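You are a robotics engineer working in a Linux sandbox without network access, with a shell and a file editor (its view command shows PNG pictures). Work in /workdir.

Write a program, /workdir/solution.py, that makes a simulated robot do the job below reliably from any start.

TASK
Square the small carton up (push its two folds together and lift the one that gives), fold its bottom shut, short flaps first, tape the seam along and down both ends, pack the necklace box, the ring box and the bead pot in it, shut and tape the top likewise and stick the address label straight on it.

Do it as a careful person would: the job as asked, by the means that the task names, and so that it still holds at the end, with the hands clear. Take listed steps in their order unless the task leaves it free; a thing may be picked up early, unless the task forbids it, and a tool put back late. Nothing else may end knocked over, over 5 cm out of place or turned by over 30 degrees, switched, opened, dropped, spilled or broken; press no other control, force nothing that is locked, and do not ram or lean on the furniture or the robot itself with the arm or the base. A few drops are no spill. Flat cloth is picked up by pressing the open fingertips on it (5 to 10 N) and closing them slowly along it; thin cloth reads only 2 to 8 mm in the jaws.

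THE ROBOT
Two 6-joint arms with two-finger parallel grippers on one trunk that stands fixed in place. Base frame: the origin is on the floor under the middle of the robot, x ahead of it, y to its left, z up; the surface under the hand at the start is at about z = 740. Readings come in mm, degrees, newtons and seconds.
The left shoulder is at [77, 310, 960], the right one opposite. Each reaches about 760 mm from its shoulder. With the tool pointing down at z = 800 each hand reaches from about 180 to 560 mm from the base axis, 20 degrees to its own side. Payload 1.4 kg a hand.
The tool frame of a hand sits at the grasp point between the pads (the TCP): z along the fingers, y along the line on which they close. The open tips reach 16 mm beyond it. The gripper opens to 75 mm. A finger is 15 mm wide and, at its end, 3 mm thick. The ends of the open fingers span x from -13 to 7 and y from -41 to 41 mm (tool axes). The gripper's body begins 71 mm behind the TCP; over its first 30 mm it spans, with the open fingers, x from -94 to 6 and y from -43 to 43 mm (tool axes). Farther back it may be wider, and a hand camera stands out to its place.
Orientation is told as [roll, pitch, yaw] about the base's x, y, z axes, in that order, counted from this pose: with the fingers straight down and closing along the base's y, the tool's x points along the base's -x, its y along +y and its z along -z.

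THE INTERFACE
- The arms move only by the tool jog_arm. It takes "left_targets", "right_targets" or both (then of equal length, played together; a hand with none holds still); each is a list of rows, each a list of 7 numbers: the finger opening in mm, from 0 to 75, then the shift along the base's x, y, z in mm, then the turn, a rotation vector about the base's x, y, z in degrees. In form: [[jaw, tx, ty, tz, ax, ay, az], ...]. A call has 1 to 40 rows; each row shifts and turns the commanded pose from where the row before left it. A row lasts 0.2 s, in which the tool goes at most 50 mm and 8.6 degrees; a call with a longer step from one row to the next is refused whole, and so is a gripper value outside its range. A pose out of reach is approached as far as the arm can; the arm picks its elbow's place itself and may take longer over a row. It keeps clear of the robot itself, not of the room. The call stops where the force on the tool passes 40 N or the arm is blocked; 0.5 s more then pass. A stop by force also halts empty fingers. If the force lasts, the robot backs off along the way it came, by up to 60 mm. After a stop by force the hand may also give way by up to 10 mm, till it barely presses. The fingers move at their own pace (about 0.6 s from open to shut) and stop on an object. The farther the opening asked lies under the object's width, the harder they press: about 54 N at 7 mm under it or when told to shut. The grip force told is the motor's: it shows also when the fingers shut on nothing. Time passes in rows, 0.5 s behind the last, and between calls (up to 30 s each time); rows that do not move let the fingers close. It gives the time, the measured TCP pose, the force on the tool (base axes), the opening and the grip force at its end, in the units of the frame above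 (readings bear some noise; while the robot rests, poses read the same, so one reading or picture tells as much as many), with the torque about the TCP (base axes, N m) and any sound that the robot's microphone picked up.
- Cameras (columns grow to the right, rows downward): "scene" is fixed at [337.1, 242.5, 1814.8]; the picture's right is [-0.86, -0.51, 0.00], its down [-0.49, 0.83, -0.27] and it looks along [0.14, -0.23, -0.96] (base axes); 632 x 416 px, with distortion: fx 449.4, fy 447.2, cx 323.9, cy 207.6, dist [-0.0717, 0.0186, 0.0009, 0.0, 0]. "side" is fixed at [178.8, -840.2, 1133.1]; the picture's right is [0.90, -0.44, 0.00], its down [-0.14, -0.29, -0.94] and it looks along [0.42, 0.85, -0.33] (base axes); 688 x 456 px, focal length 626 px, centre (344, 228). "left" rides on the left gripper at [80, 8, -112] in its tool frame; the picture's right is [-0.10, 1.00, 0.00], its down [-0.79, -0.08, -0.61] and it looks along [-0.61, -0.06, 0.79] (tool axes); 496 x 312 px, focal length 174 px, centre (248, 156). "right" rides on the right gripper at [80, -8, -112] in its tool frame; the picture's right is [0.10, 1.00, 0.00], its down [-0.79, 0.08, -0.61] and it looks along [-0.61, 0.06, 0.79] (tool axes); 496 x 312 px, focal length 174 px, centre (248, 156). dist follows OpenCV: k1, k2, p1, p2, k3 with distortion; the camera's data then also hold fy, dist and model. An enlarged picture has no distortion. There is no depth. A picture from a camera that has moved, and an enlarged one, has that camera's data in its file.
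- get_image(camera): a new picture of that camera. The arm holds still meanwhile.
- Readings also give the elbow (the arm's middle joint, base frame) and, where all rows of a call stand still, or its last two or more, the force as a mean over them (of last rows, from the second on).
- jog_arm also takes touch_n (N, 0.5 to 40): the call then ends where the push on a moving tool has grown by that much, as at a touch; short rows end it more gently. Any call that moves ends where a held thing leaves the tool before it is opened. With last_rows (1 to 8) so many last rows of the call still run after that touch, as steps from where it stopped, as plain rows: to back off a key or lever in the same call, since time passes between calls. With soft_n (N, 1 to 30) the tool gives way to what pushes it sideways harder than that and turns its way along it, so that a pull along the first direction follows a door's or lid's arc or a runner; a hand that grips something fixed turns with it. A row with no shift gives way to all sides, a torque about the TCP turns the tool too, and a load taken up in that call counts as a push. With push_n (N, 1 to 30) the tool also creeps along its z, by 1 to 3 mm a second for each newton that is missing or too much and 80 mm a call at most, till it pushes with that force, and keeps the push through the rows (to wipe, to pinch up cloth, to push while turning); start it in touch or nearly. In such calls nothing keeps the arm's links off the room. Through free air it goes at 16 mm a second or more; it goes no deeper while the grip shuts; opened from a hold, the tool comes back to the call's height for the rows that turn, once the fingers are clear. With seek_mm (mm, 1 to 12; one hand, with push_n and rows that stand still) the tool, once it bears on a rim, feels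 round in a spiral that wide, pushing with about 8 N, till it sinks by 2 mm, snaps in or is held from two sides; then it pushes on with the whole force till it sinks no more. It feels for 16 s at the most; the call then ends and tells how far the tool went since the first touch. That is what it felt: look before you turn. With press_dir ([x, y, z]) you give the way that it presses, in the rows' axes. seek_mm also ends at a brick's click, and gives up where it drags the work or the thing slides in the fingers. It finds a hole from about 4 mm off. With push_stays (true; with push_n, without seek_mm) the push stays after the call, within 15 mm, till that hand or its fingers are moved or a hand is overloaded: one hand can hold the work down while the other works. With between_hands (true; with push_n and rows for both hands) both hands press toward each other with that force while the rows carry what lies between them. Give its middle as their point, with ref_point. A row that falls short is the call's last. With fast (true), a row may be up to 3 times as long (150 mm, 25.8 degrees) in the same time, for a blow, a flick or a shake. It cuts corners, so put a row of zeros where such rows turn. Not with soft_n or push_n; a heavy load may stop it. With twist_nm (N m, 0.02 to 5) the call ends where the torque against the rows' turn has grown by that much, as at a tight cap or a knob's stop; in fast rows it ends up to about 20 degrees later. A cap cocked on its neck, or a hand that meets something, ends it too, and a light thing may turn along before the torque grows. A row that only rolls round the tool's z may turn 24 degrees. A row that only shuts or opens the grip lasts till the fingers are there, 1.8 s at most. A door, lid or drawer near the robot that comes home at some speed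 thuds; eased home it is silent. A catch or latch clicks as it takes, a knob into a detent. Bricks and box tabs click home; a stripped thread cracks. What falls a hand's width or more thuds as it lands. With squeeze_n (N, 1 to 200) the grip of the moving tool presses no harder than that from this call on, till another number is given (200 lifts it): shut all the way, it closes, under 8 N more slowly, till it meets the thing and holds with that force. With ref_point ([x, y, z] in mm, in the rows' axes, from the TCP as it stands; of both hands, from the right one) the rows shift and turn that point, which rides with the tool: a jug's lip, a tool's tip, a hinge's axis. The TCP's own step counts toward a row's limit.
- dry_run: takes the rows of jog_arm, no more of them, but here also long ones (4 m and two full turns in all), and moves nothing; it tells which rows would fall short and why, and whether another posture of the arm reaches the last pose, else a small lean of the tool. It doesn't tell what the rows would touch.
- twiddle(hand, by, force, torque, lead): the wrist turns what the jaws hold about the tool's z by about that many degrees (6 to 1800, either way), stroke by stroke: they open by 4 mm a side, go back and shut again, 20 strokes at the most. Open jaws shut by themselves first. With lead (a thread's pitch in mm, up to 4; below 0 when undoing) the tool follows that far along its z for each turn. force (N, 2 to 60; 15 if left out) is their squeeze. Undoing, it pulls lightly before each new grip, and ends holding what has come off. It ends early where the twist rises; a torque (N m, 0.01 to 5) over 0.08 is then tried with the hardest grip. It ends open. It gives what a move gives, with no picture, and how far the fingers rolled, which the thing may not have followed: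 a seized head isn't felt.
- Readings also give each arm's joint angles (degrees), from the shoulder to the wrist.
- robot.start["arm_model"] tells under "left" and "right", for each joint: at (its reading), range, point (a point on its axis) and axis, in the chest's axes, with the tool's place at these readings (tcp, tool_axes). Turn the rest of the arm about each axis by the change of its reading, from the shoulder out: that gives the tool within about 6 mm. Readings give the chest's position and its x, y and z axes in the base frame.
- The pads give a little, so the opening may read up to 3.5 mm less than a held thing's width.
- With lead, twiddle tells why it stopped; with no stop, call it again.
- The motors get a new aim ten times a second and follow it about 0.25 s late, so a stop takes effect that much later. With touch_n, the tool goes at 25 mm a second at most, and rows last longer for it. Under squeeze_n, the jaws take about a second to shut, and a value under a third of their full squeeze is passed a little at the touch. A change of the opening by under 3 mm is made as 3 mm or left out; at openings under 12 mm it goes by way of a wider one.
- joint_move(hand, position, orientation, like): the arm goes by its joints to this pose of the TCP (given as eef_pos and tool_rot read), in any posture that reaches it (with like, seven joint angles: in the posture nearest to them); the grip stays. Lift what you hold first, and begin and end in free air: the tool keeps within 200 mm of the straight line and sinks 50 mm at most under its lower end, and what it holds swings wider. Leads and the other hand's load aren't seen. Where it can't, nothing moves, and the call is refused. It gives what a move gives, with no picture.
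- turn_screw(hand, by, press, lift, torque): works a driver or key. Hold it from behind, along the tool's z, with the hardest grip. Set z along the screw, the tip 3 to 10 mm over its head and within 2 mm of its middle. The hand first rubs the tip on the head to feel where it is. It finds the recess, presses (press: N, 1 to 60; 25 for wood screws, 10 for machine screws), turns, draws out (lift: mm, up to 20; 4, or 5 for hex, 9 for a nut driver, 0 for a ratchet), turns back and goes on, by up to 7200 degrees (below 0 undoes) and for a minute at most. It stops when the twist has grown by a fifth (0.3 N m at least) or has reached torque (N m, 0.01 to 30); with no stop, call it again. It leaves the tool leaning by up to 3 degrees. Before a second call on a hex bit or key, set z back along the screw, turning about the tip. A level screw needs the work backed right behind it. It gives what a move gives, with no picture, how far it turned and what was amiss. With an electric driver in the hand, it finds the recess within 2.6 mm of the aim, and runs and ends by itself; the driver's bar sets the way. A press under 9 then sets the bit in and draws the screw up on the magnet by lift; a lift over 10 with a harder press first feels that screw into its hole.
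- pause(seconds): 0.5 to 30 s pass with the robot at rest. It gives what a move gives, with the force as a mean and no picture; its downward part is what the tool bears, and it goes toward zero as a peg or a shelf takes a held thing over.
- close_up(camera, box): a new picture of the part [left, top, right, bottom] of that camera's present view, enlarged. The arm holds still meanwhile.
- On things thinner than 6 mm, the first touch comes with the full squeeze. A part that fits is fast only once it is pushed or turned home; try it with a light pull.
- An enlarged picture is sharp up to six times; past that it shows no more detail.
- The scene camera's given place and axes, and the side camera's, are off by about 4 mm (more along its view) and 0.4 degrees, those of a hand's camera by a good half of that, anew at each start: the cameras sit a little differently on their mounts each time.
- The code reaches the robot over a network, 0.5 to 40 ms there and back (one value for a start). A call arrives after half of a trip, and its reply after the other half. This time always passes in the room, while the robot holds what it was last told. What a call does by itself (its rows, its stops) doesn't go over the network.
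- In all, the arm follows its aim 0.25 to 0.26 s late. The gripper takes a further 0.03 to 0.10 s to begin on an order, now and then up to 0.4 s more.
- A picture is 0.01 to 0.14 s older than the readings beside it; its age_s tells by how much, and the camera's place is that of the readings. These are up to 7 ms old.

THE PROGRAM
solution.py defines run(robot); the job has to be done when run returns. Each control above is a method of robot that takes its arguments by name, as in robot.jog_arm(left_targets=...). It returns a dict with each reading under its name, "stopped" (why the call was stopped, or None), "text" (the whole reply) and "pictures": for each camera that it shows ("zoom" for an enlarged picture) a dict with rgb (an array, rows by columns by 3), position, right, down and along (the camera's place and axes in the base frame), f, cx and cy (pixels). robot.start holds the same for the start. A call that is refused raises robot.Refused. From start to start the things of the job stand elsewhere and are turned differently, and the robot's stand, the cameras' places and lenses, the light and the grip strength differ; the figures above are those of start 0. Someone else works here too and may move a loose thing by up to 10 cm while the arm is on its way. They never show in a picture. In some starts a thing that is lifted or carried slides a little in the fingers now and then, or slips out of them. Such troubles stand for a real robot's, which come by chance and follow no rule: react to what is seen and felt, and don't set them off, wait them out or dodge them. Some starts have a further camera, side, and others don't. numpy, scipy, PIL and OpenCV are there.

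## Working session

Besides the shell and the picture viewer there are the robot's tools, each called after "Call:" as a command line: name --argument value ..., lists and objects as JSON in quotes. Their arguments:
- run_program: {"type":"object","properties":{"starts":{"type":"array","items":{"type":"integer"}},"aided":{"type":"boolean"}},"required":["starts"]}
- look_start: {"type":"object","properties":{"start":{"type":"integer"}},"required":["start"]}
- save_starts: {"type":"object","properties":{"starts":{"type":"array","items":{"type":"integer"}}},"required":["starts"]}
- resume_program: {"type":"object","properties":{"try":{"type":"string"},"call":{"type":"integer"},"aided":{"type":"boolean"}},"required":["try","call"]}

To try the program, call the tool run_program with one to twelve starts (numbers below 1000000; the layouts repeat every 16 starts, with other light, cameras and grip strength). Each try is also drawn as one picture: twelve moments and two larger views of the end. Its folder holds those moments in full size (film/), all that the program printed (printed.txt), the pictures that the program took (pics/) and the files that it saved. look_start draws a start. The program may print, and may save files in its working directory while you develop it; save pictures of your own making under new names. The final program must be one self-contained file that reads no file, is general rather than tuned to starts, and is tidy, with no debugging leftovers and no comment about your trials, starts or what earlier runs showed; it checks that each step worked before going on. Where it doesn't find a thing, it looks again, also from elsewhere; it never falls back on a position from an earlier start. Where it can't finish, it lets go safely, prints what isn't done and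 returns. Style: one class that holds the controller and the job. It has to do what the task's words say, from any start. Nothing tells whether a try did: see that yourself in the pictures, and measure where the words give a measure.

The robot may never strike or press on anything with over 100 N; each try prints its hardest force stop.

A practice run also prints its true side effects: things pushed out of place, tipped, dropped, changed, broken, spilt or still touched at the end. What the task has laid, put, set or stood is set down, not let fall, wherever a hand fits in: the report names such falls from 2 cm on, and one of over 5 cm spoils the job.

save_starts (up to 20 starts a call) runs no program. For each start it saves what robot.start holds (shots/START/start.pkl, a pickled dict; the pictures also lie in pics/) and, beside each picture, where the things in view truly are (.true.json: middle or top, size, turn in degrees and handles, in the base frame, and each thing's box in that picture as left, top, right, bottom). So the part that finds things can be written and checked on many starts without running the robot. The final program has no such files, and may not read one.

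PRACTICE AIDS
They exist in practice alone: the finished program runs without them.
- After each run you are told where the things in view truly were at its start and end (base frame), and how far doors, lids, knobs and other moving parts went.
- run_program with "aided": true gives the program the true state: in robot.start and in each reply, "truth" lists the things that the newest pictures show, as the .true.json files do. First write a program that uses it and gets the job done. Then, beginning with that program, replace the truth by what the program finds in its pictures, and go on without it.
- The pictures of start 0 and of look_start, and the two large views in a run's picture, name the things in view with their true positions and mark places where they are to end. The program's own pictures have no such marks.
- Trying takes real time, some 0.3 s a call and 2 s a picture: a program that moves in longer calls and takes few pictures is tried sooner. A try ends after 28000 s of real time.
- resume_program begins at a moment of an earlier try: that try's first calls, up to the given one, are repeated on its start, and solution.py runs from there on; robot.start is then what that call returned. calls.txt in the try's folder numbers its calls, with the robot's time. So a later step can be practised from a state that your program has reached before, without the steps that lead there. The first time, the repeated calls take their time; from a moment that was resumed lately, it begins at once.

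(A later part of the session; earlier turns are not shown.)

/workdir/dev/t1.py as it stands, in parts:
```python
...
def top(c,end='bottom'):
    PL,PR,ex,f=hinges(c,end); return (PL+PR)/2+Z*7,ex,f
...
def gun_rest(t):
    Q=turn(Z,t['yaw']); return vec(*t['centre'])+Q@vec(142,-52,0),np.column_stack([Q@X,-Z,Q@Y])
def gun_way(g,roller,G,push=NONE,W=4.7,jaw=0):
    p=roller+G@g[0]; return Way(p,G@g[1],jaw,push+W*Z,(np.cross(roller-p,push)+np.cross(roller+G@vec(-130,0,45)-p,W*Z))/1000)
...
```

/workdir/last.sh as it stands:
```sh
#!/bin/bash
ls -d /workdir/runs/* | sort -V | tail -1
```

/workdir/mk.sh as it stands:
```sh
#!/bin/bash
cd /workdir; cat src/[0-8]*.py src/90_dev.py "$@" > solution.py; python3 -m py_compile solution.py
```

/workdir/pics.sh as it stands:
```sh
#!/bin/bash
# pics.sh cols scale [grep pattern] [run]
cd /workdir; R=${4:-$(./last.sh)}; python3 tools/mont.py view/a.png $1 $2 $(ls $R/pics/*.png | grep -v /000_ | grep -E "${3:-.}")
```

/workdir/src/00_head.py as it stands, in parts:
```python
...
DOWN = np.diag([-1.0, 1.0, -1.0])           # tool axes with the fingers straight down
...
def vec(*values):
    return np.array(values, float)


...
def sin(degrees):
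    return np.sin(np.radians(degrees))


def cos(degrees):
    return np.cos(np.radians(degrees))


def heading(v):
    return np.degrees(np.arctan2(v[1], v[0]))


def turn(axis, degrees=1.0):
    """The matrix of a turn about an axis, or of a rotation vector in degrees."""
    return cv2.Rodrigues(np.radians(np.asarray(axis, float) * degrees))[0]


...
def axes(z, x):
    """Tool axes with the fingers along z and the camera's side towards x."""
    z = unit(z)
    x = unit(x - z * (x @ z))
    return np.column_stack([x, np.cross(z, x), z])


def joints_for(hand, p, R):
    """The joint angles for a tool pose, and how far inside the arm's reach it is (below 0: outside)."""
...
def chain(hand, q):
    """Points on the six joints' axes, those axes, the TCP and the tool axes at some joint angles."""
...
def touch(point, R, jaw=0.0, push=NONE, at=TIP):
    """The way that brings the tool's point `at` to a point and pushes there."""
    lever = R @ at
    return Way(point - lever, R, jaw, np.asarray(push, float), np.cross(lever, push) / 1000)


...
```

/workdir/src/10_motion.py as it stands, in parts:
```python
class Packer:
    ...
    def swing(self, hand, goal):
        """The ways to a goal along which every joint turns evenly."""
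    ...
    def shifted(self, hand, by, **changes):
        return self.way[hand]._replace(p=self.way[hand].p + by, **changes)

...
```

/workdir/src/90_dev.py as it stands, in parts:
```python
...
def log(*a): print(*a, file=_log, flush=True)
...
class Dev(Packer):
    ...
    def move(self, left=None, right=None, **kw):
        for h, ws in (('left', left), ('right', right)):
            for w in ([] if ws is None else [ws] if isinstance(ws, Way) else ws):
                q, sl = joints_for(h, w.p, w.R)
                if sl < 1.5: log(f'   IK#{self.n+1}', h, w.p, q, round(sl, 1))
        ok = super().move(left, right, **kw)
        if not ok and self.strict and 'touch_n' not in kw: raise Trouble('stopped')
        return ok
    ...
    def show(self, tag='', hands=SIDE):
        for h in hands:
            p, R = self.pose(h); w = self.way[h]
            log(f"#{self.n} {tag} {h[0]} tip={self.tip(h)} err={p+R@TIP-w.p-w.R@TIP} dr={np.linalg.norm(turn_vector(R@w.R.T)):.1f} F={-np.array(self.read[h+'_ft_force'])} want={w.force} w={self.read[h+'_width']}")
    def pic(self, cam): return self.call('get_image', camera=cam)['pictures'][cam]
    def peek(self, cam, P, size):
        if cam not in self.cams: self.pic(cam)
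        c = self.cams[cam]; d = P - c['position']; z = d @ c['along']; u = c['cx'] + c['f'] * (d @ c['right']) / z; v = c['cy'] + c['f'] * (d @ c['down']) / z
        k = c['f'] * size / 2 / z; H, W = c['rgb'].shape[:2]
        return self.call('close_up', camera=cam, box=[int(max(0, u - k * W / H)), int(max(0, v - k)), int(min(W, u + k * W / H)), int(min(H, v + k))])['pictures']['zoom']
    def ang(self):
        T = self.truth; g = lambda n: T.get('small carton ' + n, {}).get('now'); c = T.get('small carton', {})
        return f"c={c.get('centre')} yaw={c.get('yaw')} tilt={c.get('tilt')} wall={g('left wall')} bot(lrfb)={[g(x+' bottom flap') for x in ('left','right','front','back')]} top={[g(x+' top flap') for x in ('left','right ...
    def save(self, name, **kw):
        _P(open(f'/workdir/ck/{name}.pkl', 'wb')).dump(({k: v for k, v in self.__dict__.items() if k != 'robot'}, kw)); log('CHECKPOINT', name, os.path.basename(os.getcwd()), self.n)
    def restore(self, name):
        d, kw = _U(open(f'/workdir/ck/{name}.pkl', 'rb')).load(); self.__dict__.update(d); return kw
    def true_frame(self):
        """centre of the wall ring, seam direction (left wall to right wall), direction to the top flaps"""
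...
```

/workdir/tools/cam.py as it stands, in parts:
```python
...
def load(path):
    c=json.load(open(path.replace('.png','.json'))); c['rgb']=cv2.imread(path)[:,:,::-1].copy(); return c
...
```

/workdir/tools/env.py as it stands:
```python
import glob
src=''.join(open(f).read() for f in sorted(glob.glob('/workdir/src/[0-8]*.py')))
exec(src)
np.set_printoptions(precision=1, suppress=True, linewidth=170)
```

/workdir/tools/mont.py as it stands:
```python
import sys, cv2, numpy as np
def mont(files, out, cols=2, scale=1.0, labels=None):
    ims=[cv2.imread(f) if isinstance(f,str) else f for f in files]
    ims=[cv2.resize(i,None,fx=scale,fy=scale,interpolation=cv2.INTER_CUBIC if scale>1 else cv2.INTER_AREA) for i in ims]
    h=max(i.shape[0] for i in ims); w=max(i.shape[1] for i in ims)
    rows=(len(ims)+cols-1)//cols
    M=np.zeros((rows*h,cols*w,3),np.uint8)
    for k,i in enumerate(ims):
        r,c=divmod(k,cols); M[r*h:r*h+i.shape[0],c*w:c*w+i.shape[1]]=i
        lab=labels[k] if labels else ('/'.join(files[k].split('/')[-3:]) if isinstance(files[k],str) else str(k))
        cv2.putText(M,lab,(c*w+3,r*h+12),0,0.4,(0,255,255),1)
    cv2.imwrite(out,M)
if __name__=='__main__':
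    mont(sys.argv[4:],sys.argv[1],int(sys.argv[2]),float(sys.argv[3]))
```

View /workdir/view/a.png

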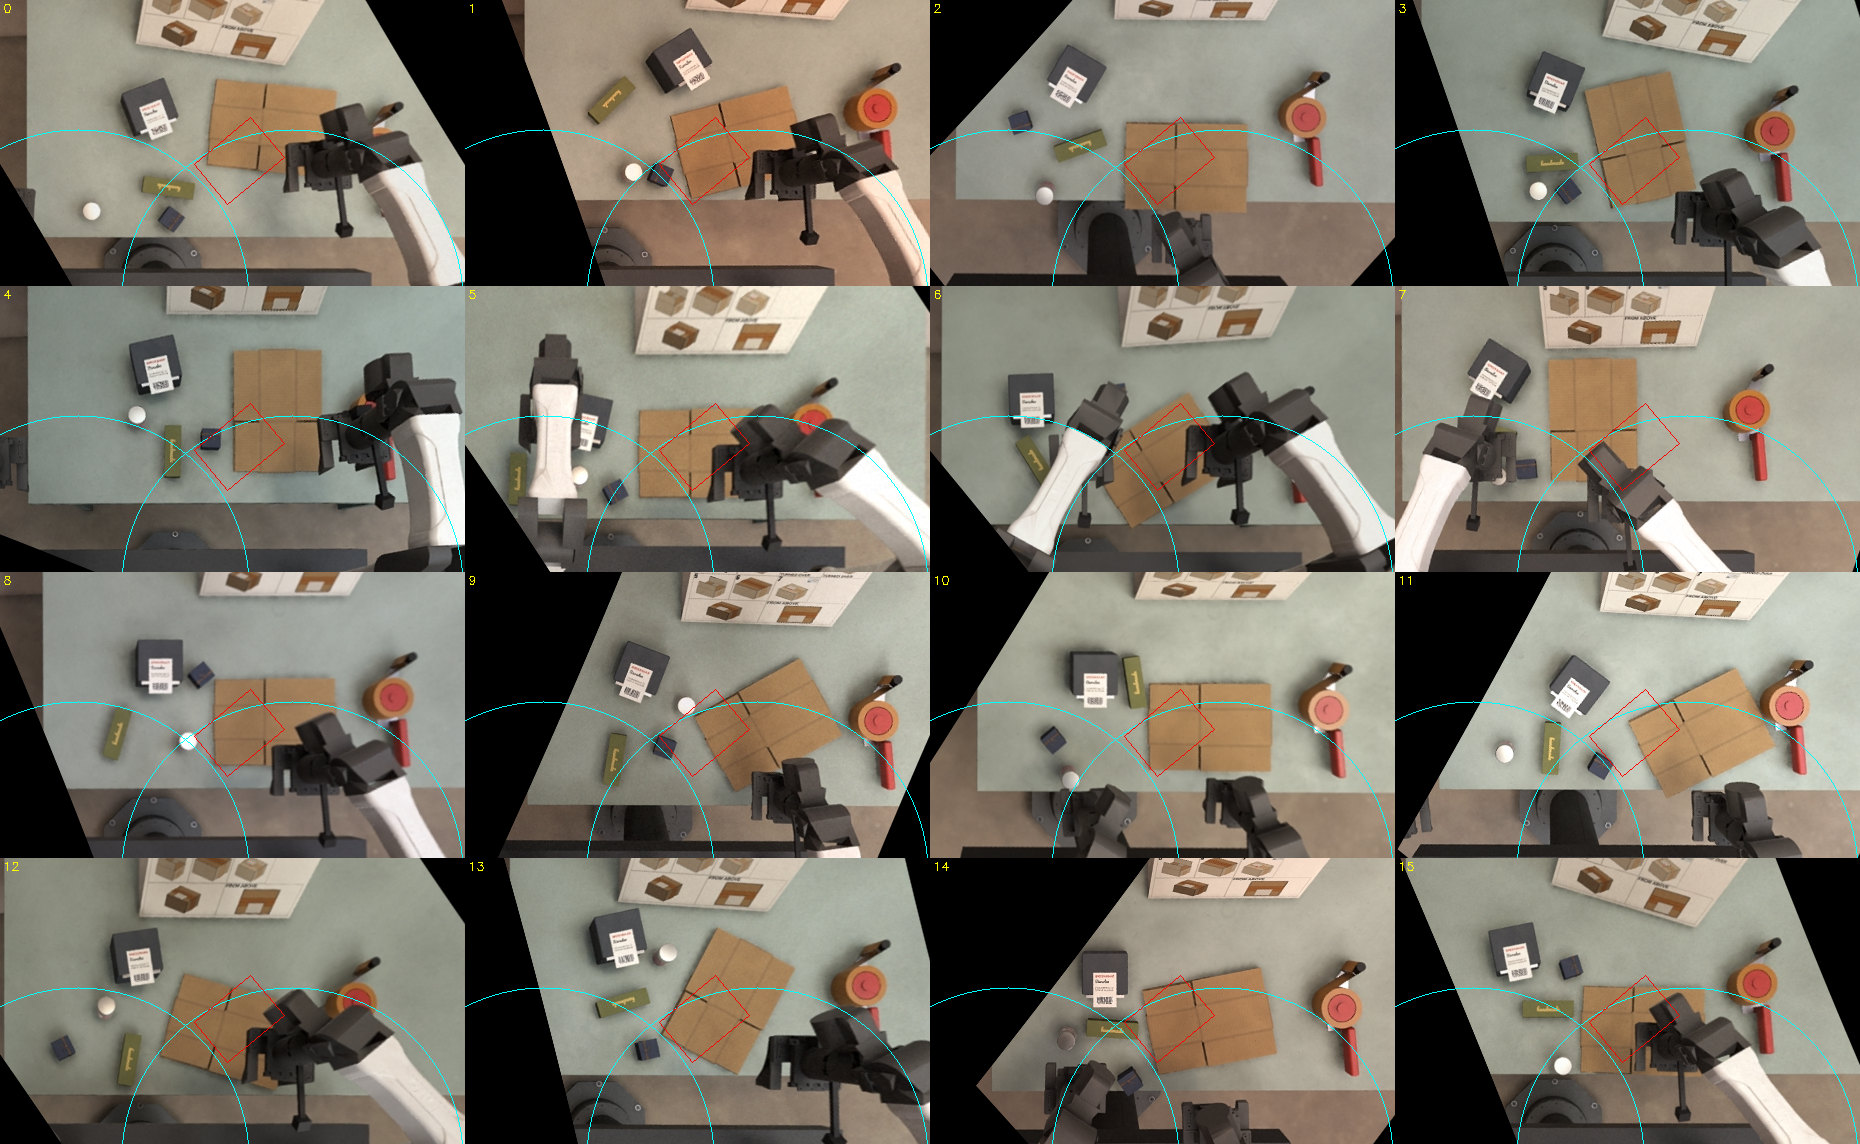

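```bash
cd /workdir; python3 - <<'E'
import json,glob
for s in range(16):
    T={}
    for f in glob.glob(f'shots/{s}/pics/*.true.json'):
        for t in json.load(open(f))['things']: T[t['name']]=t
    g=lambda n:(lambda t:f"({t['centre'][0]:.0f},{t['centre'][1]:.0f},{t['yaw']:.0f})" if t else '-')(T.get(n))
    print(s,'gun',g('red tape gun'),'label',g('address label'),'neck',g('necklace box'),'ring',g('ring box'),'pot',g('bead pot'), [k for k in T if not k.startswith('small') and k not in ('red tape gun','address label','necklace box','ring box','bead pot')])
E
cat dev/gun.py | head -30; cat tools/flipik.py; cat tools/guard.py
```

```text
0 gun - label (554,98,-69) neck (378,56,81) ring (292,49,53) pot (315,266,86) []
1 gun - label (680,-91,-58) neck (617,108,135) ring (410,-26,-113) pot (414,57,-9) ['label feeder']
2 gun - label (660,131,-120) neck (497,101,110) ring (560,265,19) pot (370,194,-110) []
3 gun - label (629,96,-112) neck (453,86,-86) ring (375,43,-52) pot (376,126,144) []
4 gun (499,-513,5) label (617,81,-78) neck (431,43,179) ring (463,-61,178) pot (521,140,166) []
5 gun - label (458,208,-103) neck (346,379,-2) ring (310,113,-62) pot (350,215,-30) ['label feeder']
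6 gun - label (535,241,-88) neck (415,233,32) ring (595,11,-173) pot (393,112,92) []
7 gun - label (604,238,-122) neck (479,248,75) ring (379,146,-175) pot (358,219,-178) ['label feeder']
8 gun - label (588,80,-90) neck (443,192,-17) ring (603,-40,40) pot (419,3,-1) []
9 gun (448,-613,5) label (583,46,-111) neck (372,102,171) ring (407,-34,-20) pot (523,-90,96) []
10 gun - label (588,80,-90) neck (601,-38,9) ring (441,187,-140) pot (342,143,-43) []
11 gun (499,-563,5) label (556,36,-127) neck (412,84,177) ring (364,-50,149) pot (404,210,14) []
12 gun - label (570,131,-81) neck (336,152,171) ring (367,334,117) pot (475,218,-163) []
13 gun - label (622,99,-78) neck (490,86,107) ring (362,19,-77) pot (619,-24,-32) []
14 gun - label (538,30,-90) neck (420,10,-94) ring (277,-38,-146) pot (398,134,72) ['label feeder']
15 gun (499,-463,5) label (586,186,-79) neck (471,102,-90) ring (585,39,108) pot (316,65,53) []
def grip(beta,flip=False,X=-200,Y=8):
    b=np.radians(beta); z=A(np.sin(b),np.cos(b),0); y=A(0,0,-1 if flip else 1)
    return A(X,Y,35),np.c_[np.cross(y,z),y,z]
def gunR(sx,e):
    Xg=sx*np.cos(np.radians(e))-Z*np.sin(np.radians(e)); Yg=np.cross(Z,sx); return np.c_[Xg,Yg,np.cross(Xg,Yg)]
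def gunrest(t):
    Xg=rz(t['yaw'])@A(1,0,0); Zg=rz(t['yaw'])@A(0,1,0); return A(t['centre'])+142*Xg-52*Zg,np.c_[Xg,-Z,Zg]
def take_gun(c,beta=15):
    h='right'; c.go(h,A(380,-450,900),ry(-20)@DOWN,50); c.pic('right'); t=c.truth['red tape gun']; o,R=gunrest(t)
    gp,gR=grip(10,0,-195); p=o+R@gp
    c.go(h,p+Z*70,R@gR); c.go(h,p-Z*2,v=20); c.go(h,jaw=0,hold=4); c.show('grip',[h])
    c.go(h,p+Z*25,v=10,hold=3); c.show('lift',[h]); c.go(h,p+Z*25,rz(35)@R@gR); c.go(h,p,v=8); c.go(h,jaw=55,hold=3); c.by(h,Z*80)
    c.pic('right'); t=c.truth['red tape gun']; log(t); o,R=gunrest(t)
    gp,gR=grip(beta,1,-190); p=o+R@gp
    R0=c.cmd[h][1]; c.path({h:[(p+Z*80,rz(-60)@R0,None),(p+Z*80,rz(-120)@R0,None),(p+Z*80,R@gR,None)]},w=8)
    c.go(h,p-Z*3,v=20); c.go(h,jaw=0,hold=4); c.show('grip2',[h]); c.pic('right'); t=c.truth['red tape gun']; log(t)
    o,R=gunrest(t); p,Rt=c.pose(h); gp,gR=R.T@(p-o),R.T@Rt; log('gp',gp,gR.round(3).tolist())
    c.by(h,Z*100,v=20,hold=3); c.show('up',[h]); log(c.last['right_moment'])
    return gp,gR
class Gun:
    def __init__(s,c,gp,gR): s.c,s.gp,s.gR=c,gp,gR
    def tool(s,p,R,F=0*Z):
        at=lambda X:s.gR.T@(A(X)-s.gp)
        return loaded('right',p+R@s.gp,R@s.gR,[(4.5*Z,at([-130,0,45])),(A(F),at([0,0,0]))])
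    def now(s):
        p,R=s.c.pose('right'); Rg=R@s.gR.T; return p-Rg@s.gp,Rg
    def go(s,ways,tag='',**kw):
        r=s.c.path({'right':[(*s.tool(p,R,F),0) for p,R,F in ways]},**kw); p,R=s.now()
        log(f"#{s.c.n} {tag} roller={p} want={ways[-1][0]} e={np.degrees(np.arcsin(-R[2,0])):.1f} Y={R[:,1].round(2).tolist()} F={s.c.force('right')-A(0,0,-4.5)} FL={s.c.force('left')}"); return r
exec(open('/workdir/src/00_head.py').read())
import itertools
np.set_printoptions(precision=0,suppress=True,linewidth=150)
for hand,yaw,psi in itertools.product(SIDE,(-105,-90,-75,-60,-45),(30,45,60,70)):
    ex=vec(cos(yaw),sin(yaw),0); f=np.cross(Z,ex); inw=ex*SIDE[hand]; R0=axes(cos(psi)*f+sin(psi)*inw,f); grid={}
    for x,y in itertools.product(range(380,581,40),range(-260,41,50)):
        s=[]
        for a,h in ((0,73),(45,150),(90,125),(100,140)):
            T=turn(-ex,a); w=touch(vec(x,y,740+h)+T@(-f*102+Z*72-inw*20),T@R0)
            s.append(joints_for(hand,w.p,w.R)[1])
        grid[x,y]=min(s)
    g=np.array([k for k,v in grid.items() if v>6]); b=max(grid,key=grid.get)
    if len(g)>8: print(hand,yaw,psi,len(g),b,round(grid[b]),'x',g[:,0].min(),g[:,0].max(),'y',g[:,1].min(),g[:,1].max(),'at 460,-160:',round(grid[460,-160]))
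exec(open('/workdir/src/00_head.py').read())
np.set_printoptions(precision=0,suppress=True,linewidth=150)
def segs(h,w):
    q,s=joints_for(h,w.p,w.R); P,_,p,R=chain(h,q)
    return [('upper',P[1],P[2]),('fore',P[2],P[3]),('link',P[3],P[4]),('hand',P[4],P[4]+R@vec(44,0,80)),('fing',P[4]+R@vec(44,0,80),p)],q
def dist(a,b):
    t=np.linspace(0,1,30)[:,None]; A=a[1]+(a[2]-a[1])*t; B=b[1]+(b[2]-b[1])*t
    return np.linalg.norm(A[:,None]-B[None],axis=2).min()
def rep(tag,L,R):
    (a,qa),(b,qb)=segs('left',L),segs('right',R)
    d=sorted((round(dist(x,y)),x[0],y[0]) for x in a for y in b); print(tag,qa,qb,d[:9])
P=turn(Y,-15); b=vec(430,-120,900)
for l,r,g in ((0,0,135),(20,20,0),(35,0,20)): rep((l,r),touch(b+Y*g,P@turn(X,-l)@DOWN),touch(b,P@turn(X,r)@DOWN))
ex=unit(vec(-.15,-.98,0)); f=np.cross(Z,ex); ax=-ex
z=cos(45)*(turn(ax,90)@f)+sin(45)*ex; RR=turn(ax,-20)@turn(f,-38)@np.column_stack([-f,ax,-Z])
print(z.round(2).tolist(),RR[:,2].round(2).tolist())
L=touch(vec(446,-99,895)-ex*101,axes(z,-ex),60,ex*8,at=vec(-6,0,16)); R=touch(vec(446,-99,895)+ex*101,RR,0,-ex*8)
rep('flip',L,R); rep('cmd',Way(*command_for('left',L),0,0,0),Way(*command_for('right',R),0,0,0))
```

```bash
cd /workdir; cat > tools/ik4.py <<'E'
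exec(open('tools/env.py').read())
def segs(h,w):
    q,s=joints_for(h,w.p,w.R); P,_,p,R=chain(h,q)
    return [('upper',P[1],P[2]),('fore',P[2],P[3]),('link',P[3],P[4]),('hand',P[4],P[4]+R@vec(44,0,80))],P
def dist(a,b):
    t=np.linspace(0,1,20)[:,None]; A=a[1]+(a[2]-a[1])*t; B=b[1]+(b[2]-b[1])*t
    return np.linalg.norm(A[:,None]-B[None],axis=2).min()
def gap(L,R): return min(dist(x,y) for x in segs('left',L)[0] for y in segs('right',R)[0])
if __name__=='__main__':
  for cx,cy,yaw in ((450,-160,-50),(420,-195,-40),(470,-170,-55)):
    ex=vec(cos(yaw),sin(yaw),0); f=np.cross(Z,ex)
    for psi in (60,68):
      for p0 in (35,45,55):
        out=[]
        for a,h in ((0,105),(0,73),(45,135),(90,70)):
            z=cos(psi)*(turn(-ex,p0+a)@f)+sin(psi)*ex; w=touch(vec(cx,cy,740+h)-ex*103.5,axes(z,-ex),60,ex*7,at=vec(-7,0,16))
            q,s=joints_for('left',w.p,w.R); out.append((round(s),int(q[3]),int(q[5]),int(segs('left',w)[1][3][0])))
        print(cx,cy,yaw,psi,p0,out)
    for lean in (25,38):
      for t in (0,20,35):
        RR=turn(-ex,-t)@turn(f,lean)@np.column_stack([-f,-ex,-Z])
        print('  R',lean,t,[(round(joints_for('right',*touch(vec(cx,cy,740+h)+ex*103.5,RR)[:2])[1])) for h in (70,140,220)],RR[:,2].round(2).tolist())
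E
python3 tools/ik4.py
```

```text
450 -160 -50 60 35 [(34, -54, -45, 187), (28, -60, -45, 187), (48, -27, -7, 238), (40, -48, 25, 296)]
450 -160 -50 60 45 [(41, -47, -35, 196), (35, -53, -35, 196), (49, -26, 0, 252), (35, -53, 34, 306)]
450 -160 -50 60 55 [(46, -41, -26, 207), (40, -48, -26, 207), (49, -27, 6, 265), (28, -59, 44, 314)]
450 -160 -50 68 35 [(19, -68, -49, 187), (13, -74, -49, 187), (42, -44, -8, 228), (23, -65, 29, 275)]
450 -160 -50 68 45 [(25, -62, -39, 194), (19, -69, -39, 194), (42, -43, 0, 239), (19, -69, 39, 283)]
450 -160 -50 68 55 [(30, -58, -29, 202), (23, -64, -29, 202), (42, -44, 7, 250), (13, -74, 49, 290)]
  R 25 0 [-16, -23, -37] [-0.27, 0.32, -0.91]
  R 25 20 [14, 2, -18] [-0.03, 0.52, -0.85]
  R 25 35 [37, 25, 6] [0.13, 0.66, -0.74]
  R 38 0 [-31, -37, -48] [-0.4, 0.47, -0.79]
  R 38 20 [-13, -20, -28] [-0.19, 0.64, -0.74]
  R 38 35 [9, -6, -24] [-0.05, 0.76, -0.65]
420 -195 -40 60 35 [(31, -32, -31, 153), (31, -37, -31, 153), (57, -19, 5, 194), (34, -53, 36, 238)]
420 -195 -40 60 45 [(37, -27, -21, 160), (37, -32, -21, 160), (54, -22, 11, 205), (27, -60, 44, 245)]
420 -195 -40 60 55 [(43, -25, -12, 169), (43, -30, -12, 169), (52, -25, 18, 215), (19, -69, 53, 251)]
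420 -195 -40 68 35 [(35, -52, -41, 149), (30, -57, -41, 149), (50, -37, 1, 183), (21, -67, 37, 219)]
420 -195 -40 68 45 [(40, -47, -30, 155), (35, -53, -30, 155), (48, -39, 9, 191), (15, -73, 46, 225)]
420 -195 -40 68 55 [(43, -44, -20, 162), (37, -50, -20, 162), (46, -41, 17, 200), (8, -80, 55, 230)]
  R 25 0 [-16, -24, -32] [-0.32, 0.27, -0.91]
  R 25 20 [9, -7, -25] [-0.12, 0.51, -0.85]
  R 25 35 [24, 11, -11] [0.01, 0.67, -0.74]
  R 38 0 [-29, -35, -46] [-0.47, 0.4, -0.79]
  R 38 20 [-20, -28, -35] [-0.3, 0.6, -0.74]
  R 38 35 [-13, -26, -34] [-0.18, 0.74, -0.65]
470 -170 -55 60 35 [(32, -56, -49, 213), (26, -62, -49, 213), (53, -26, -12, 270), (48, -39, 21, 335)]
470 -170 -55 60 45 [(39, -48, -39, 223), (33, -54, -39, 223), (55, -24, -5, 285), (44, -43, 30, 347)]
470 -170 -55 60 55 [(45, -42, -30, 235), (39, -48, -30, 235), (56, -23, 1, 300), (38, -49, 40, 355)]
470 -170 -55 68 35 [(19, -68, -52, 214), (13, -74, -52, 214), (46, -42, -12, 260), (30, -57, 26, 313)]
470 -170 -55 68 45 [(25, -62, -42, 222), (19, -68, -42, 222), (47, -40, -3, 272), (27, -61, 35, 323)]
470 -170 -55 68 55 [(30, -57, -33, 231), (24, -63, -33, 231), (47, -40, 4, 285), (22, -65, 46, 330)]
  R 25 0 [-20, -27, -41] [-0.24, 0.35, -0.91]
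  R 25 20 [12, 1, -16] [0.01, 0.52, -0.85]
  R 25 35 [35, 26, 9] [0.18, 0.64, -0.74]
  R 38 0 [-34, -40, -51] [-0.35, 0.5, -0.79]
  R 38 20 [-11, -18, -29] [-0.13, 0.66, -0.74]
  R 38 35 [10, -3, -20] [0.02, 0.76, -0.65]
```

```bash
cd /workdir; cat > dev/t2.py <<'E'
def park_gun(c,g,centre=(549,-513),yaw=40):
    o,G=gun_rest({'centre':[*centre,769],'yaw':yaw}); w=lambda h,jaw=0,W=4.7:gun_way(g,o+Z*h,G,W=W,jaw=jaw)
    c.move(right=c.swing('right',w(120))); c.move(right=w(15),speed=100); c.move(right=w(0,0,2),speed=25,rest=1); c.move(right=w(0,55,0),rest=3); c.move(right=w(90,55,0))
def flip(c,o,ex,goal,yaw1):
    yaw0=heading(ex); H=(105,73.5,70)
    def place(s):
        yaw=yaw0+(yaw1-yaw0)*min(s,1); return o+(goal-o)*min(s,1),vec(cos(yaw),sin(yaw),0)
    def ways(k,a,up,gap,F,gapR=None):
        p,ex=place(k+a/90); f=np.cross(Z,ex); p=vec(p[0],p[1],740+H[k]*cos(a)+H[k+1]*sin(a)+up)
        z=cos(63)*(turn(-ex,48+a)@f)+sin(63)*ex; RR=turn(ex,50)@turn(f,30)@np.column_stack([-f,-ex,-Z])
        return touch(p-ex*(103.5+gap),axes(z,-ex),56,ex*F,at=vec(-7,0,16)),touch(p+ex*(103.5+(gap if gapR is None else gapR)),RR,0,-ex*F,at=vec(0,3,16))
    L,R=ways(0,0,110,40,0); c.move(c.swing('left',L),c.swing('right',R))
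    for k in (0,1):
        c.move(*zip(ways(k,0,0,30,0),ways(k,0,0,8,0)),speed=120); c.move(*ways(k,0,0,0,7),speed=30,rest=1); c.show('held'); c.peek('side',goal,400); log(c.ang()[:60])
        c.move(*ways(k,0,14,0,7),speed=50)
        for aa in ((15,30,45),(60,75,90)):
            c.move(*zip(*[ways(k,a,14,0,7) for a in aa]),speed=80,spin=30); c.peek('side',goal+Z*30,400); log(aa[-1],c.ang()[:60]); c.show()
        c.move(*ways(k,90,-3,0,7),speed=30,rest=1); c.move(*zip(ways(k,90,0,0,0),ways(k,90,0,30,0)),speed=60); c.peek('side',goal,400); log('set',c.ang())
    c.move(*ways(1,90,140,60,0),speed=150)
E
cat > dev/e23.py <<'E'
def run(robot):
    c=Dev(robot); g=c.restore('taped')['g']; park_gun(c,g); c.pic('scene'); o,ex,f=top(c); c.save('parked')
    flip(c,o,ex,vec(450,-160,800),-50); c.pic('scene'); c.save('upright')
E
./mk.sh dev/t1.py dev/t2.py dev/e23.py
```

```text
(no output)
```

Call:
resume_program --try "051_start2" --call 158 --aided true

```text
start 2: the program ran to its end; ended at 294 s after 31 calls; force stops 0; side effects: none; picture: runs/053_start2/film.png
truly, at the start (base frame, mm): small carton middle [438.0, -122.0, 742.0], turned -90.0 degrees; necklace box middle [497.0, 101.0, 753.0], turned 110.0 degrees; small carton inside top [394.0, -122.0, 813.0], turned -90.0 degrees; ring box middle [560.0, 265.0, 758.0], turned 19.0 degrees; bead pot middle [370.0, 194.0, 767.0], turned -110.0 degrees; address label middle [660.0, 131.0, 815.0], turned -120.0 degrees; small carton left bottom flap middle [356.0, -91.0, 748.0], turned to 0.0 degrees (shut 90.0, open 0.0); small carton front bottom flap middle [352.0, -122.0, 742.0], turned to 0.0 degrees (shut 90.0, open 0.0); small carton left wall middle [439.0, -92.0,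 748.0], turned to 2.0 degrees (shut 90.0, open 0.0); small carton back bottom flap middle [351.0, -261.0, 751.0], turned to 0.0 degrees (shut 90.0, open 0.0); small carton right bottom flap middle [355.0, -292.0, 744.0], turned to -0.0 degrees (shut 90.0, open 0.0); small carton back wall middle [437.0, -262.0, 751.0], turned to 178.0 degrees (shut 90.0, open 0.0); small carton left top flap middle [521.0, -93.0, 748.0], turned to 0.0 degrees (shut 90.0, open 0.0); small carton right wall middle [437.0, -293.0, 744.0], turned to 2.0 degrees (shut 90.0, open 0.0); small carton front top flap middle [525.0, -123.0, 742.0], turned to 0.0 degrees (shut 90.0, open 0.0); small carton back top flap middle [524.0, -263.0, 751.0], turned to 0.0 degrees (shut 90.0, open 0.0)
truly, at the end (base frame, mm): small carton middle [492.0, -124.0, 885.0], turned -49.0 degrees; necklace box middle [497.0, 101.0, 753.0], turned 110.0 degrees; small carton inside top [526.0, -95.0, 814.0], turned -49.0 degrees; ring box middle [560.0, 265.0, 758.0], turned 19.0 degrees; bead pot middle [370.0, 194.0, 767.0], turned -110.0 degrees; address label middle [660.0, 131.0, 815.0], turned -120.0 degrees; small carton right top flap middle [498.0, -256.0, 814.0], turned to 1.4 degrees (shut 90.0, open 0.0); small carton right wall middle [560.0, -202.0, 814.0], turned to 88.8 degrees (shut 90.0, open 0.0); small carton left top flap middle [364.0, -104.0, 813.0], turned to 0.8 degrees (shut 90.0, open 0.0); small carton left wall middle [426.0, -49.0, 813.0], turned to 88.8 degrees (shut 90.0, open 0.0); small carton right bottom flap middle [572.0, -144.0, 813.0], turned to 89.9 degrees (shut 90.0, open 0.0); small carton front top flap middle [427.0, -181.0, 886.0], turned to -0.1 degrees (shut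 90.0, open 0.0); small carton left bottom flap middle [484.0, -45.0, 814.0], turned to 89.9 degrees (shut 90.0, open 0.0); small carton front bottom flap middle [530.0, -91.0, 850.0], turned to 90.2 degrees (shut 90.0, open 0.0); red tape gun middle [549.0, -516.0, 769.0], turned 40.0 degrees; small carton back bottom flap middle [532.0, -93.0, 777.0], turned to 89.5 degrees (shut 90.0, open 0.0)
truly, parts that move: small carton left bottom flap turns from 90 (shut) to 0 (open) degrees: 0 at the start, 0 to 89.9 on the way, 89.9 at the end; small carton front bottom flap turns from 90 (shut) to 0 (open) degrees: 0 at the start, 0 to 90.2 on the way, 90.2 at the end; small carton left wall turns from 90 (shut) to 0 (open) degrees: 2 at the start, 2 to 88.8 on the way, 88.8 at the end; small carton back bottom flap turns from 90 (shut) to 0 (open) degrees: 0 at the start, 0 to 89.5 on the way, 89.5 at the end; small carton right bottom flap turns from 90 (shut) to 0 (open) degrees: -0 at the start, -0 to 89.9 on the way, 89.9 at the end; small carton back wall turns from 90 (shut) to 0 (open) degrees: 178 at the start, 91.2 to 178 on the way, 91.2 at the end; small carton left top flap turns from 90 (shut) to 0 (open) degrees: 0 at the start, 0 to 3.2 on the way, 0.8 at the end; small carton right wall turns from 90 (shut) to 0 (open) degrees: 2 at the start, 2 to 88.8 on the way, 88.8 at the end
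```

```bash
cd /workdir; cat $(./last.sh)/log.txt; ./pics.sh 4 0.6
```

```text
CHECKPOINT parked 053_start2 164
   IK#165 right [ 504.7 -427.   892.8] [-28.3  64.2  34.3  87.1  62.   33.1] 0.9
   IK#165 right [ 499.4 -411.3  898.5] [-26.7  64.8  32.4  90.   59.7  21.5] -2.0
   IK#165 right [ 494.7 -397.1  903.6] [-25.   65.3  30.6  92.8  57.5   9.8] -4.8
   IK#165 right [ 490.9 -383.8  908.2] [-23.3  65.9  28.7  95.7  55.2  -1.8] -7.7
   IK#165 right [ 488.3 -371.2  912.2] [-21.7  66.4  26.8  98.6  52.9 -13.4] -10.6
   IK#165 right [ 487.  -358.7  915.8] [-20.   66.9  25.  101.5  50.7 -25.1] -13.5
   IK#165 right [ 486.9 -346.   919.1] [-18.3  67.5  23.1 104.4  48.4 -36.7] -16.4
   IK#165 right [ 488.  -332.7  922.4] [-16.7  68.   21.2 107.2  46.2 -48.4] -19.2
   IK#165 right [ 490.2 -318.6  925.9] [-15.   68.6  19.4 110.1  43.9 -60. ] -22.1
   IK#165 right [ 493.1 -303.5  929.9] [-13.3  69.1  17.5 113.   41.6 -71.7] -25.0
   IK#165 right [ 496.6 -287.3  934.7] [-11.7  69.7  15.6 115.9  39.4 -83.3] -27.9
   IK#165 right [ 500.3 -269.9  940.3] [-10.   70.2  13.8 118.8  37.1 -94.9] -30.8
   IK#166 right [ 553.5 -275.8  852.9] [ -9.6  80.8  13.8 107.7  37.  -94.4] -19.7
   IK#166 right [ 534.6 -264.5  852.9] [ -8.7  80.3  13.8 107.1  36.6 -93. ] -19.1
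   IK#167 right [ 527.7 -260.4  852.9] [ -8.4  80.1  13.8 106.8  36.5 -92.4] -18.8
#167 held l tip=[ 354.3 -145.7  855.5] err=[ 9.4 -9.8 15.2] dr=5.1 F=[ 0.6 -0.7 -0.9] want=[ 6.  -3.6  0. ] w=56.4
#167 held r tip=[ 574.3 -241.9  796.9] err=[ 48.    5.3 -47.1] dr=12.0 F=[-1.5 -0.   0.4] want=[-6.   3.6  0. ] w=0.0
c=[408.0, -263.0, 861.0] yaw=-29.0 tilt=90 wall=88.7 bot(lrf
   IK#169 right [ 527.7 -260.4  866.9] [ -8.4  78.6  13.8 108.3  36.5 -92.4] -20.3
   IK#170 right [ 526.5 -259.9  882.4] [ -8.6  68.4  30.3  98.2  35.6 -87.7] -10.2
   IK#170 right [ 524.9 -259.1  889.6] [ -8.8  61.2  42.3  89.2  34.8 -82.6] -1.2
45 c=[379.0, -252.0, 862.0] yaw=-38.0 tilt=90 wall=88.7 bot(lrf
#171  l tip=[ 360.1 -109.8  871.9] err=[-0.6 -1.6 -2.1] dr=0.5 F=[ 4.5 -3.2  1.8] want=[ 5.3 -4.5  0. ] w=56.4
#171  r tip=[ 520.4 -242.2  875.8] err=[-3.4  2.7 -3.5] dr=0.9 F=[-9.1  5.5  0.2] want=[-5.3  4.5  0. ] w=0.0
90 c=[379.0, -228.0, 861.0] yaw=-46.0 tilt=90 wall=88.7 bot(lrf
#173  l tip=[377.  -82.5 824.4] err=[-0.9 -1.3  1.1] dr=0.6 F=[ 6.  -6.3 -1.5] want=[ 4.5 -5.4  0. ] w=56.4
#173  r tip=[ 522.4 -236.1  838.6] err=[ 3.3  4.5 12. ] dr=2.9 F=[-6.5  5.9 -1.2] want=[-4.5  5.4  0. ] w=0.0
set c=[378.0, -229.0, 861.0] yaw=-47.0 tilt=90 wall=88.7 bot(lrfb)=[89.9, 89.9, 90.2, 89.5] top=[1.5, 0.0, -0.2, 1.4]
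#178 held l tip=[382.8 -79.8 813.1] err=[-1.9 -4.2  4.2] dr=1.1 F=[ 3.8 -6.1 -0. ] want=[ 4.5 -5.4  0. ] w=56.4
#178 held r tip=[ 514.6 -238.6  809. ] err=[-4.5  1.9 -3.5] dr=2.1 F=[-4.   5.7  0.8] want=[-4.5  5.4  0. ] w=0.0
c=[378.0, -221.0, 862.0] yaw=-48.0 tilt=90 wall=88.7 bot(lrf
45 c=[378.0, -220.0, 897.0] yaw=-48.0 tilt=90 wall=88.7 bot(lrf
#182  l tip=[381.5 -78.4 845.9] err=[ 0.3  0.1 -3.3] dr=0.6 F=[ 4.6 -4.4  0.4] want=[ 4.5 -5.4  0. ] w=56.4
#182  r tip=[ 514.6 -238.3  848.1] err=[-4.5  2.2 -6.4] dr=1.6 F=[-6.3  4.8  1.6] want=[-4.5  5.4  0. ] w=0.0
90 c=[428.0, -179.0, 927.0] yaw=-47.0 tilt=136 wall=88.7 bot(lr
#184  l tip=[379.1 -80.4 823.8] err=[1.2 0.8 4. ] dr=1.1 F=[ 5.  -5.7 -1.7] want=[ 4.5 -5.4  0. ] w=56.4
#184  r tip=[ 516.7 -238.7  826.6] err=[-2.4  1.9  3.6] dr=0.8 F=[-5.3  6.1 -0.6] want=[-4.5  5.4  0. ] w=0.0
set c=[492.0, -124.0, 885.0] yaw=-49.0 tilt=180 wall=88.8 bot(lrfb)=[89.9, 89.9, 90.2, 89.5] top=[0.8, 1.4, -0.1, 1.0]
   IK#188 right [ 554.7 -299.5  957.9] [-13.4  67.6  13.8  99.3  33.8 -68. ] -11.3
CHECKPOINT upright 053_start2 189
```

View /workdir/view/a.png

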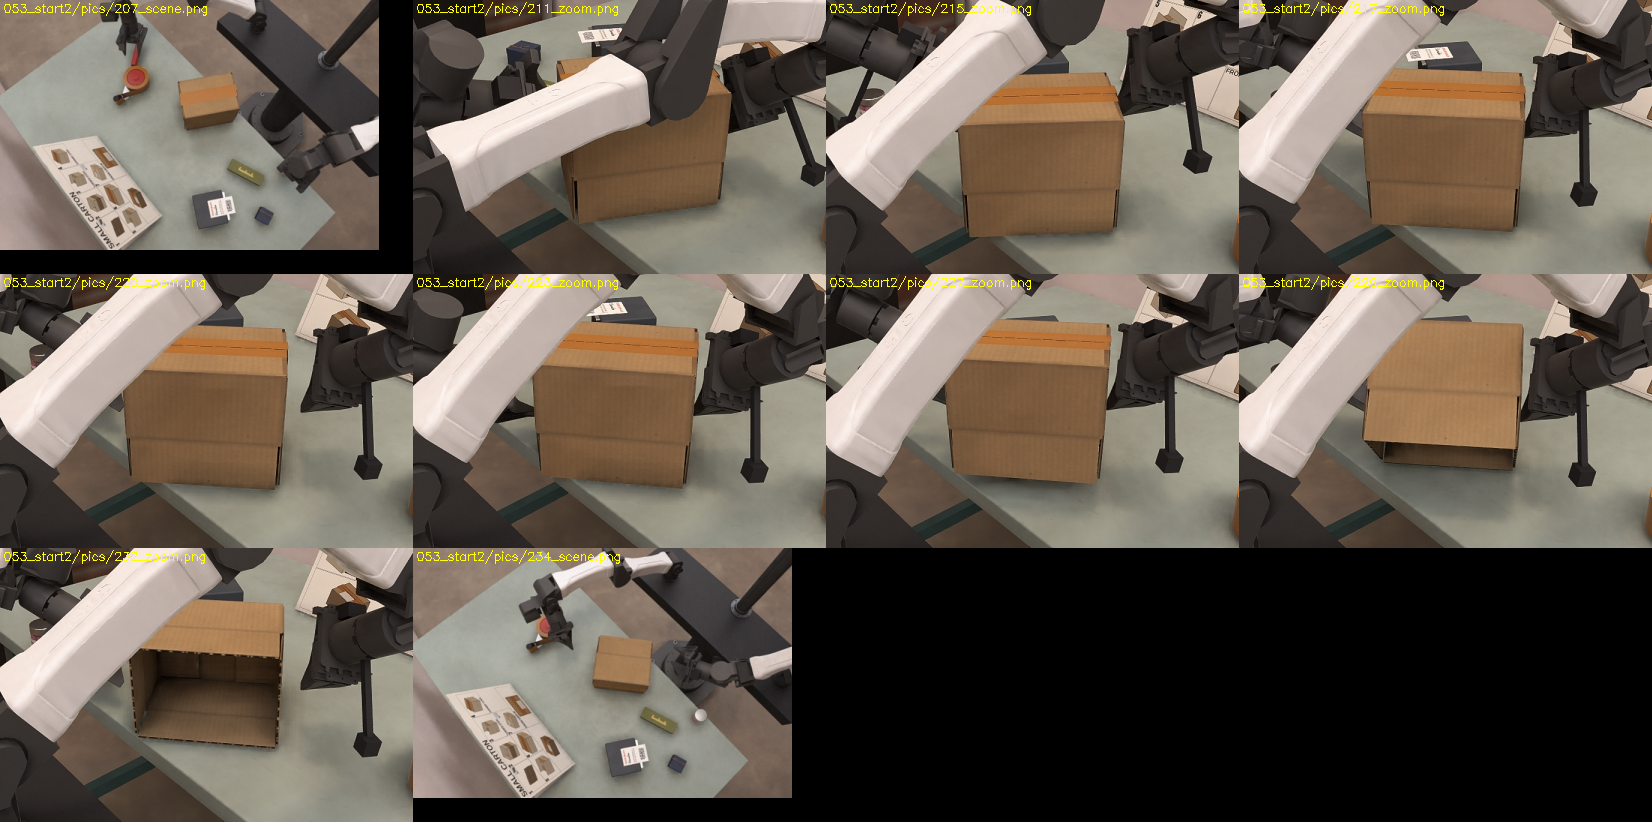

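```bash
cd /workdir; cat > tools/ik5.py <<'E'
__name__='x'
exec(open('tools/ik4.py').read())
for cx,cy,yaw in ((420,-195,-40),(460,-175,-45),(450,-160,-50),(440,-160,-58),(460,-130,-70),(460,-120,-80),(460,-120,-90)):
    ex=vec(cos(yaw),sin(yaw),0); f=np.cross(Z,ex); print(cx,cy,yaw)
    for lean in (28,38,48,58):
        o=[]
        for t in (30,45,60,75):
            RR=turn(ex,t)@turn(f,lean)@np.column_stack([-f,-ex,-Z])
            o.append(min(round(joints_for('right',*touch(vec(cx,cy,740+h)+ex*(103.5+g),RR)[:2])[1]) for h,g in ((73,0),(105,20),(140,0))))
        print('   R',lean,o,end='')
    out=[]
    for a,h in ((0,105),(45,140),(90,73)):
        z=cos(63)*(turn(-ex,48+a)@f)+sin(63)*ex; w=touch(vec(cx,cy,740+h)-ex*103.5,axes(z,-ex),60,ex*7,at=vec(-7,0,16))
        q,s=joints_for('left',w.p,w.R); out.append((round(s),int(segs('left',w)[1][3][0])))
    print('  L',out)
E
python3 tools/ik5.py
```

```text
420 -195 -40
   R 28 [-1, 11, 16, 7]   R 38 [-26, -24, -25, -43]   R 48 [-36, -39, -45, -58]   R 58 [-48, -50, -56, -64]  L [(40, 160), (51, 202), (21, 239)]
460 -175 -45
   R 28 [-8, 13, 24, 11]   R 38 [-22, -19, -17, -29]   R 48 [-41, -32, -38, -51]   R 58 [-57, -51, -52, -62]  L [(43, 200), (51, 247), (26, 291)]
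450 -160 -50
   R 28 [12, 32, 25, 12]   R 38 [-17, 5, 16, 10]   R 48 [-28, -27, -30, -42]   R 58 [-42, -42, -48, -59]  L [(37, 198), (46, 250), (27, 299)]
440 -160 -58
   R 28 [27, 38, 27, 16]   R 38 [10, 27, 21, 10]   R 48 [-21, -2, 3, -7]   R 58 [-35, -36, -40, -52]  L [(31, 205), (46, 266), (35, 324)]
460 -130 -70
   R 28 [44, 43, 36, 27]   R 38 [33, 34, 26, 18]   R 48 [18, 26, 18, 9]   R 58 [-9, 6, 14, 6]  L [(28, 250), (53, 327), (26, 403)]
460 -120 -80
   R 28 [53, 49, 36, 12]   R 38 [43, 38, 33, 20]   R 48 [34, 28, 22, 16]   R 58 [25, 20, 14, 7]  L [(32, 283), (40, 373), (18, 470)]
460 -120 -90
   R 28 [55, 39, 27, 0]   R 38 [46, 43, 31, 5]   R 48 [35, 32, 29, 13]   R 58 [25, 22, 18, 14]  L [(42, 323), (32, 426), (8, 551)]
```

```bash
cd /workdir; cat >> dev/t2.py <<'E'
def flip(c,o,ex,goal,yaw1):
    yaw0=heading(ex)
    def ways(s,a,up,gap,F):
        yaw=yaw0+(yaw1-yaw0)*s; p=o+(goal-o)*s; ex=vec(cos(yaw),sin(yaw),0); f=np.cross(Z,ex); p=vec(p[0],p[1],740+110*cos(a)+73.5*sin(a)+up)
        lean=np.interp(yaw,[-72,-55,-45],[48,36,28]); tilt=np.interp(yaw,[-72,-50],[42,56])
        z=cos(63)*(turn(-ex,48+a)@f)+sin(63)*ex; RR=turn(ex,tilt)@turn(f,lean)@np.column_stack([-f,-ex,-Z])
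        return touch(p-ex*(103.5+gap),axes(z,-ex),56,ex*F,at=vec(-7,0,16)),touch(p+ex*(103.5+gap),RR,0,-ex*F,at=vec(0,3,16))
    L,R=ways(0,0,90,30,0); c.move(c.swing('left',L),c.swing('right',R))
    c.move(*zip(ways(0,0,0,20,0),ways(0,0,0,8,0)),speed=120); c.move(*ways(0,0,0,0,4),speed=30,rest=1); c.show('held'); c.peek('side',goal,400); log(c.ang()[:60])
    c.move(*zip(*[ways(s,0,2,0,4) for s in (.25,.5,.75,1)]),speed=60,rest=1); c.move(*ways(1,0,0,6,0),speed=60); c.move(*ways(1,0,0,0,8),speed=40,rest=1);  c.show('held'); c.peek('side',goal,400); log(c.ang()[:60])
    c.move(*ways(1,0,14,0,8),speed=50)
    for aa in ((15,30,45),(60,75,90)):
        c.move(*zip(*[ways(1,a,14,0,8) for a in aa]),speed=80,spin=30); c.peek('side',goal+Z*30,400); log(aa[-1],c.ang()[:60]); c.show()
    c.move(*ways(1,90,-3,0,8),speed=30,rest=1); c.move(*zip(ways(1,90,0,0,0),ways(1,90,0,30,0)),speed=60); c.peek('side',goal,400); log('set',c.ang())
    c.move(*ways(1,90,140,50,0),speed=150)
def stand(c,o,ex,goal,yaw1,h1=122.5):
    yaw0=heading(ex)
    def way(a,centre,jaw,back=0):
        yaw=yaw0+(yaw1-yaw0)*min(a,90)/90; ex=vec(cos(yaw),sin(yaw),0); f=np.cross(Z,ex); T=turn(-ex,a)
        return touch(centre+T@(-f*(102+back)+Z*(72+back*.1)-ex*20),turn(-ex,a+15*(1-a/90))@axes(cos(60)*f+sin(60)*ex,f),jaw,at=vec(0,0,12))
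    c0=vec(*o[:2],740+73); c1=vec(*goal,740+h1)
    c.move(c.swing('left',way(0,c0+Z*90,50,50)),c.swing('right',touch(vec(330,-380,980),turn(Y,-20)@DOWN)))
    c.move([way(0,c0,50,45),way(0,c0,50)],speed=100,rest=1)
    c.move(way(0,c0,0),rest=4); c.show('shut',['left'])
    def at(a):
        p=c0+(c1-c0)*a/90; p[2]=740+73*cos(a)+h1*sin(a)+np.interp(a,[0,20,90],[10,25,20]); return way(a,p,0)
    c.move([at(a) for a in range(0,91,15)],speed=120); c.peek('side',c0+Z*50,400); log('air',c.ang()[:60])
    c.move(way(90,c1,0)._replace(force=-2*Z),speed=30,rest=2); c.peek('side',c0+Z*50,400); log('down',c.ang()); c.show('',['left'])
    c.move(way(90,c1,50),rest=2); c.move(c.shifted('left',Z*70))
E
cat > dev/e23.py <<'E'
def run(robot):
    c=Dev(robot); c.restore('parked'); o,ex,f=top(c)
    flip(c,o,ex,vec(460,-130,800),-75); c.pic('scene'); o,ex,up=c.true_frame(); log(o,ex,up); c.save('lying')
    stand(c,o,ex,(445,-160),-52,54); c.pic('scene'); c.save('upright')
E
./mk.sh dev/t1.py dev/t2.py dev/e23.py
```

```text
(no output)
```

Call:
resume_program --try "053_start2" --call 164 --aided true

```text
start 2: the program ran to its end; ended at 303 s after 28 calls; force stops 0; side effects: none; picture: runs/054_start2/film.png
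truly, at the start (base frame, mm): small carton middle [438.0, -122.0, 742.0], turned -90.0 degrees; necklace box middle [497.0, 101.0, 753.0], turned 110.0 degrees; small carton inside top [394.0, -122.0, 813.0], turned -90.0 degrees; ring box middle [560.0, 265.0, 758.0], turned 19.0 degrees; bead pot middle [370.0, 194.0, 767.0], turned -110.0 degrees; address label middle [660.0, 131.0, 815.0], turned -120.0 degrees; small carton left bottom flap middle [356.0, -91.0, 748.0], turned to 0.0 degrees (shut 90.0, open 0.0); small carton front bottom flap middle [352.0, -122.0, 742.0], turned to 0.0 degrees (shut 90.0, open 0.0); small carton left wall middle [439.0, -92.0, 748.0], turned to 2.0 degrees (shut 90.0, open 0.0); small carton back bottom flap middle [351.0, -261.0, 751.0], turned to 0.0 degrees (shut 90.0, open 0.0); small carton right bottom flap middle [355.0, -292.0, 744.0], turned to -0.0 degrees (shut 90.0, open 0.0); small carton back wall middle [437.0, -262.0, 751.0], turned to 178.0 degrees (shut 90.0, open 0.0); small carton left top flap middle [521.0, -93.0, 748.0], turned to 0.0 degrees (shut 90.0, open 0.0); small carton right wall middle [437.0, -293.0, 744.0], turned to 2.0 degrees (shut 90.0, open 0.0); small carton front top flap middle [525.0, -123.0, 742.0], turned to 0.0 degrees (shut 90.0, open 0.0); small carton back top flap middle [524.0, -263.0, 751.0], turned to 0.0 degrees (shut 90.0, open 0.0)
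truly, at the end (base frame, mm): small carton middle [403.0, -249.0, 861.0], turned -73.0 degrees; necklace box middle [497.0, 101.0, 753.0], turned 110.0 degrees; small carton inside top [472.0, -228.0, 906.0], turned -73.0 degrees; ring box middle [560.0, 265.0, 758.0], turned 19.0 degrees; bead pot middle [370.0, 194.0, 767.0], turned -110.0 degrees; address label middle [660.0, 131.0, 815.0], turned -120.0 degrees; small carton left bottom flap middle [452.0, -166.0, 908.0], turned to 89.9 degrees (shut 90.0, open 0.0); small carton left wall middle [443.0, -132.0, 861.0], turned to 88.7 degrees (shut 90.0, open 0.0); small carton back bottom flap middle [507.0, -220.0, 912.0], turned to 89.5 degrees (shut 90.0, open 0.0); small carton front bottom flap middle [437.0, -238.0, 912.0], turned to 90.2 degrees (shut 90.0, open 0.0); small carton back wall middle [542.0, -210.0, 861.0], turned to 91.3 degrees (shut 90.0, open 0.0); small carton left top flap middle [443.0, -132.0, 779.0], turned to 1.5 degrees (shut 90.0, open 0.0); small carton right bottom flap middle [492.0, -292.0, 908.0], turned to 89.9 degrees (shut 90.0, open 0.0); small carton right wall middle [502.0, -326.0, 861.0], turned to 88.7 degrees (shut 90.0, open 0.0); small carton back top flap middle [541.0, -210.0, 775.0], turned to 0.7 degrees (shut 90.0, open 0.0); small carton front top flap middle [404.0, -248.0, 775.0], turned to 1.3 degrees (shut 90.0, open 0.0)
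truly, parts that move: small carton left bottom flap turns from 90 (shut) to 0 (open) degrees: 0 at the start, 0 to 89.9 on the way, 89.9 at the end; small carton front bottom flap turns from 90 (shut) to 0 (open) degrees: 0 at the start, 0 to 90.2 on the way, 90.2 at the end; small carton left wall turns from 90 (shut) to 0 (open) degrees: 2 at the start, 2 to 88.7 on the way, 88.7 at the end; small carton back bottom flap turns from 90 (shut) to 0 (open) degrees: 0 at the start, 0 to 89.5 on the way, 89.5 at the end; small carton right bottom flap turns from 90 (shut) to 0 (open) degrees: -0 at the start, -0 to 89.9 on the way, 89.9 at the end; small carton back wall turns from 90 (shut) to 0 (open) degrees: 178 at the start, 91.3 to 178 on the way, 91.3 at the end; small carton left top flap turns from 90 (shut) to 0 (open) degrees: 0 at the start, 0 to 1.9 on the way, 1.5 at the end; small carton right wall turns from 90 (shut) to 0 (open) degrees: 2 at the start, 2 to 88.7 on the way, 88.7 at the end
```

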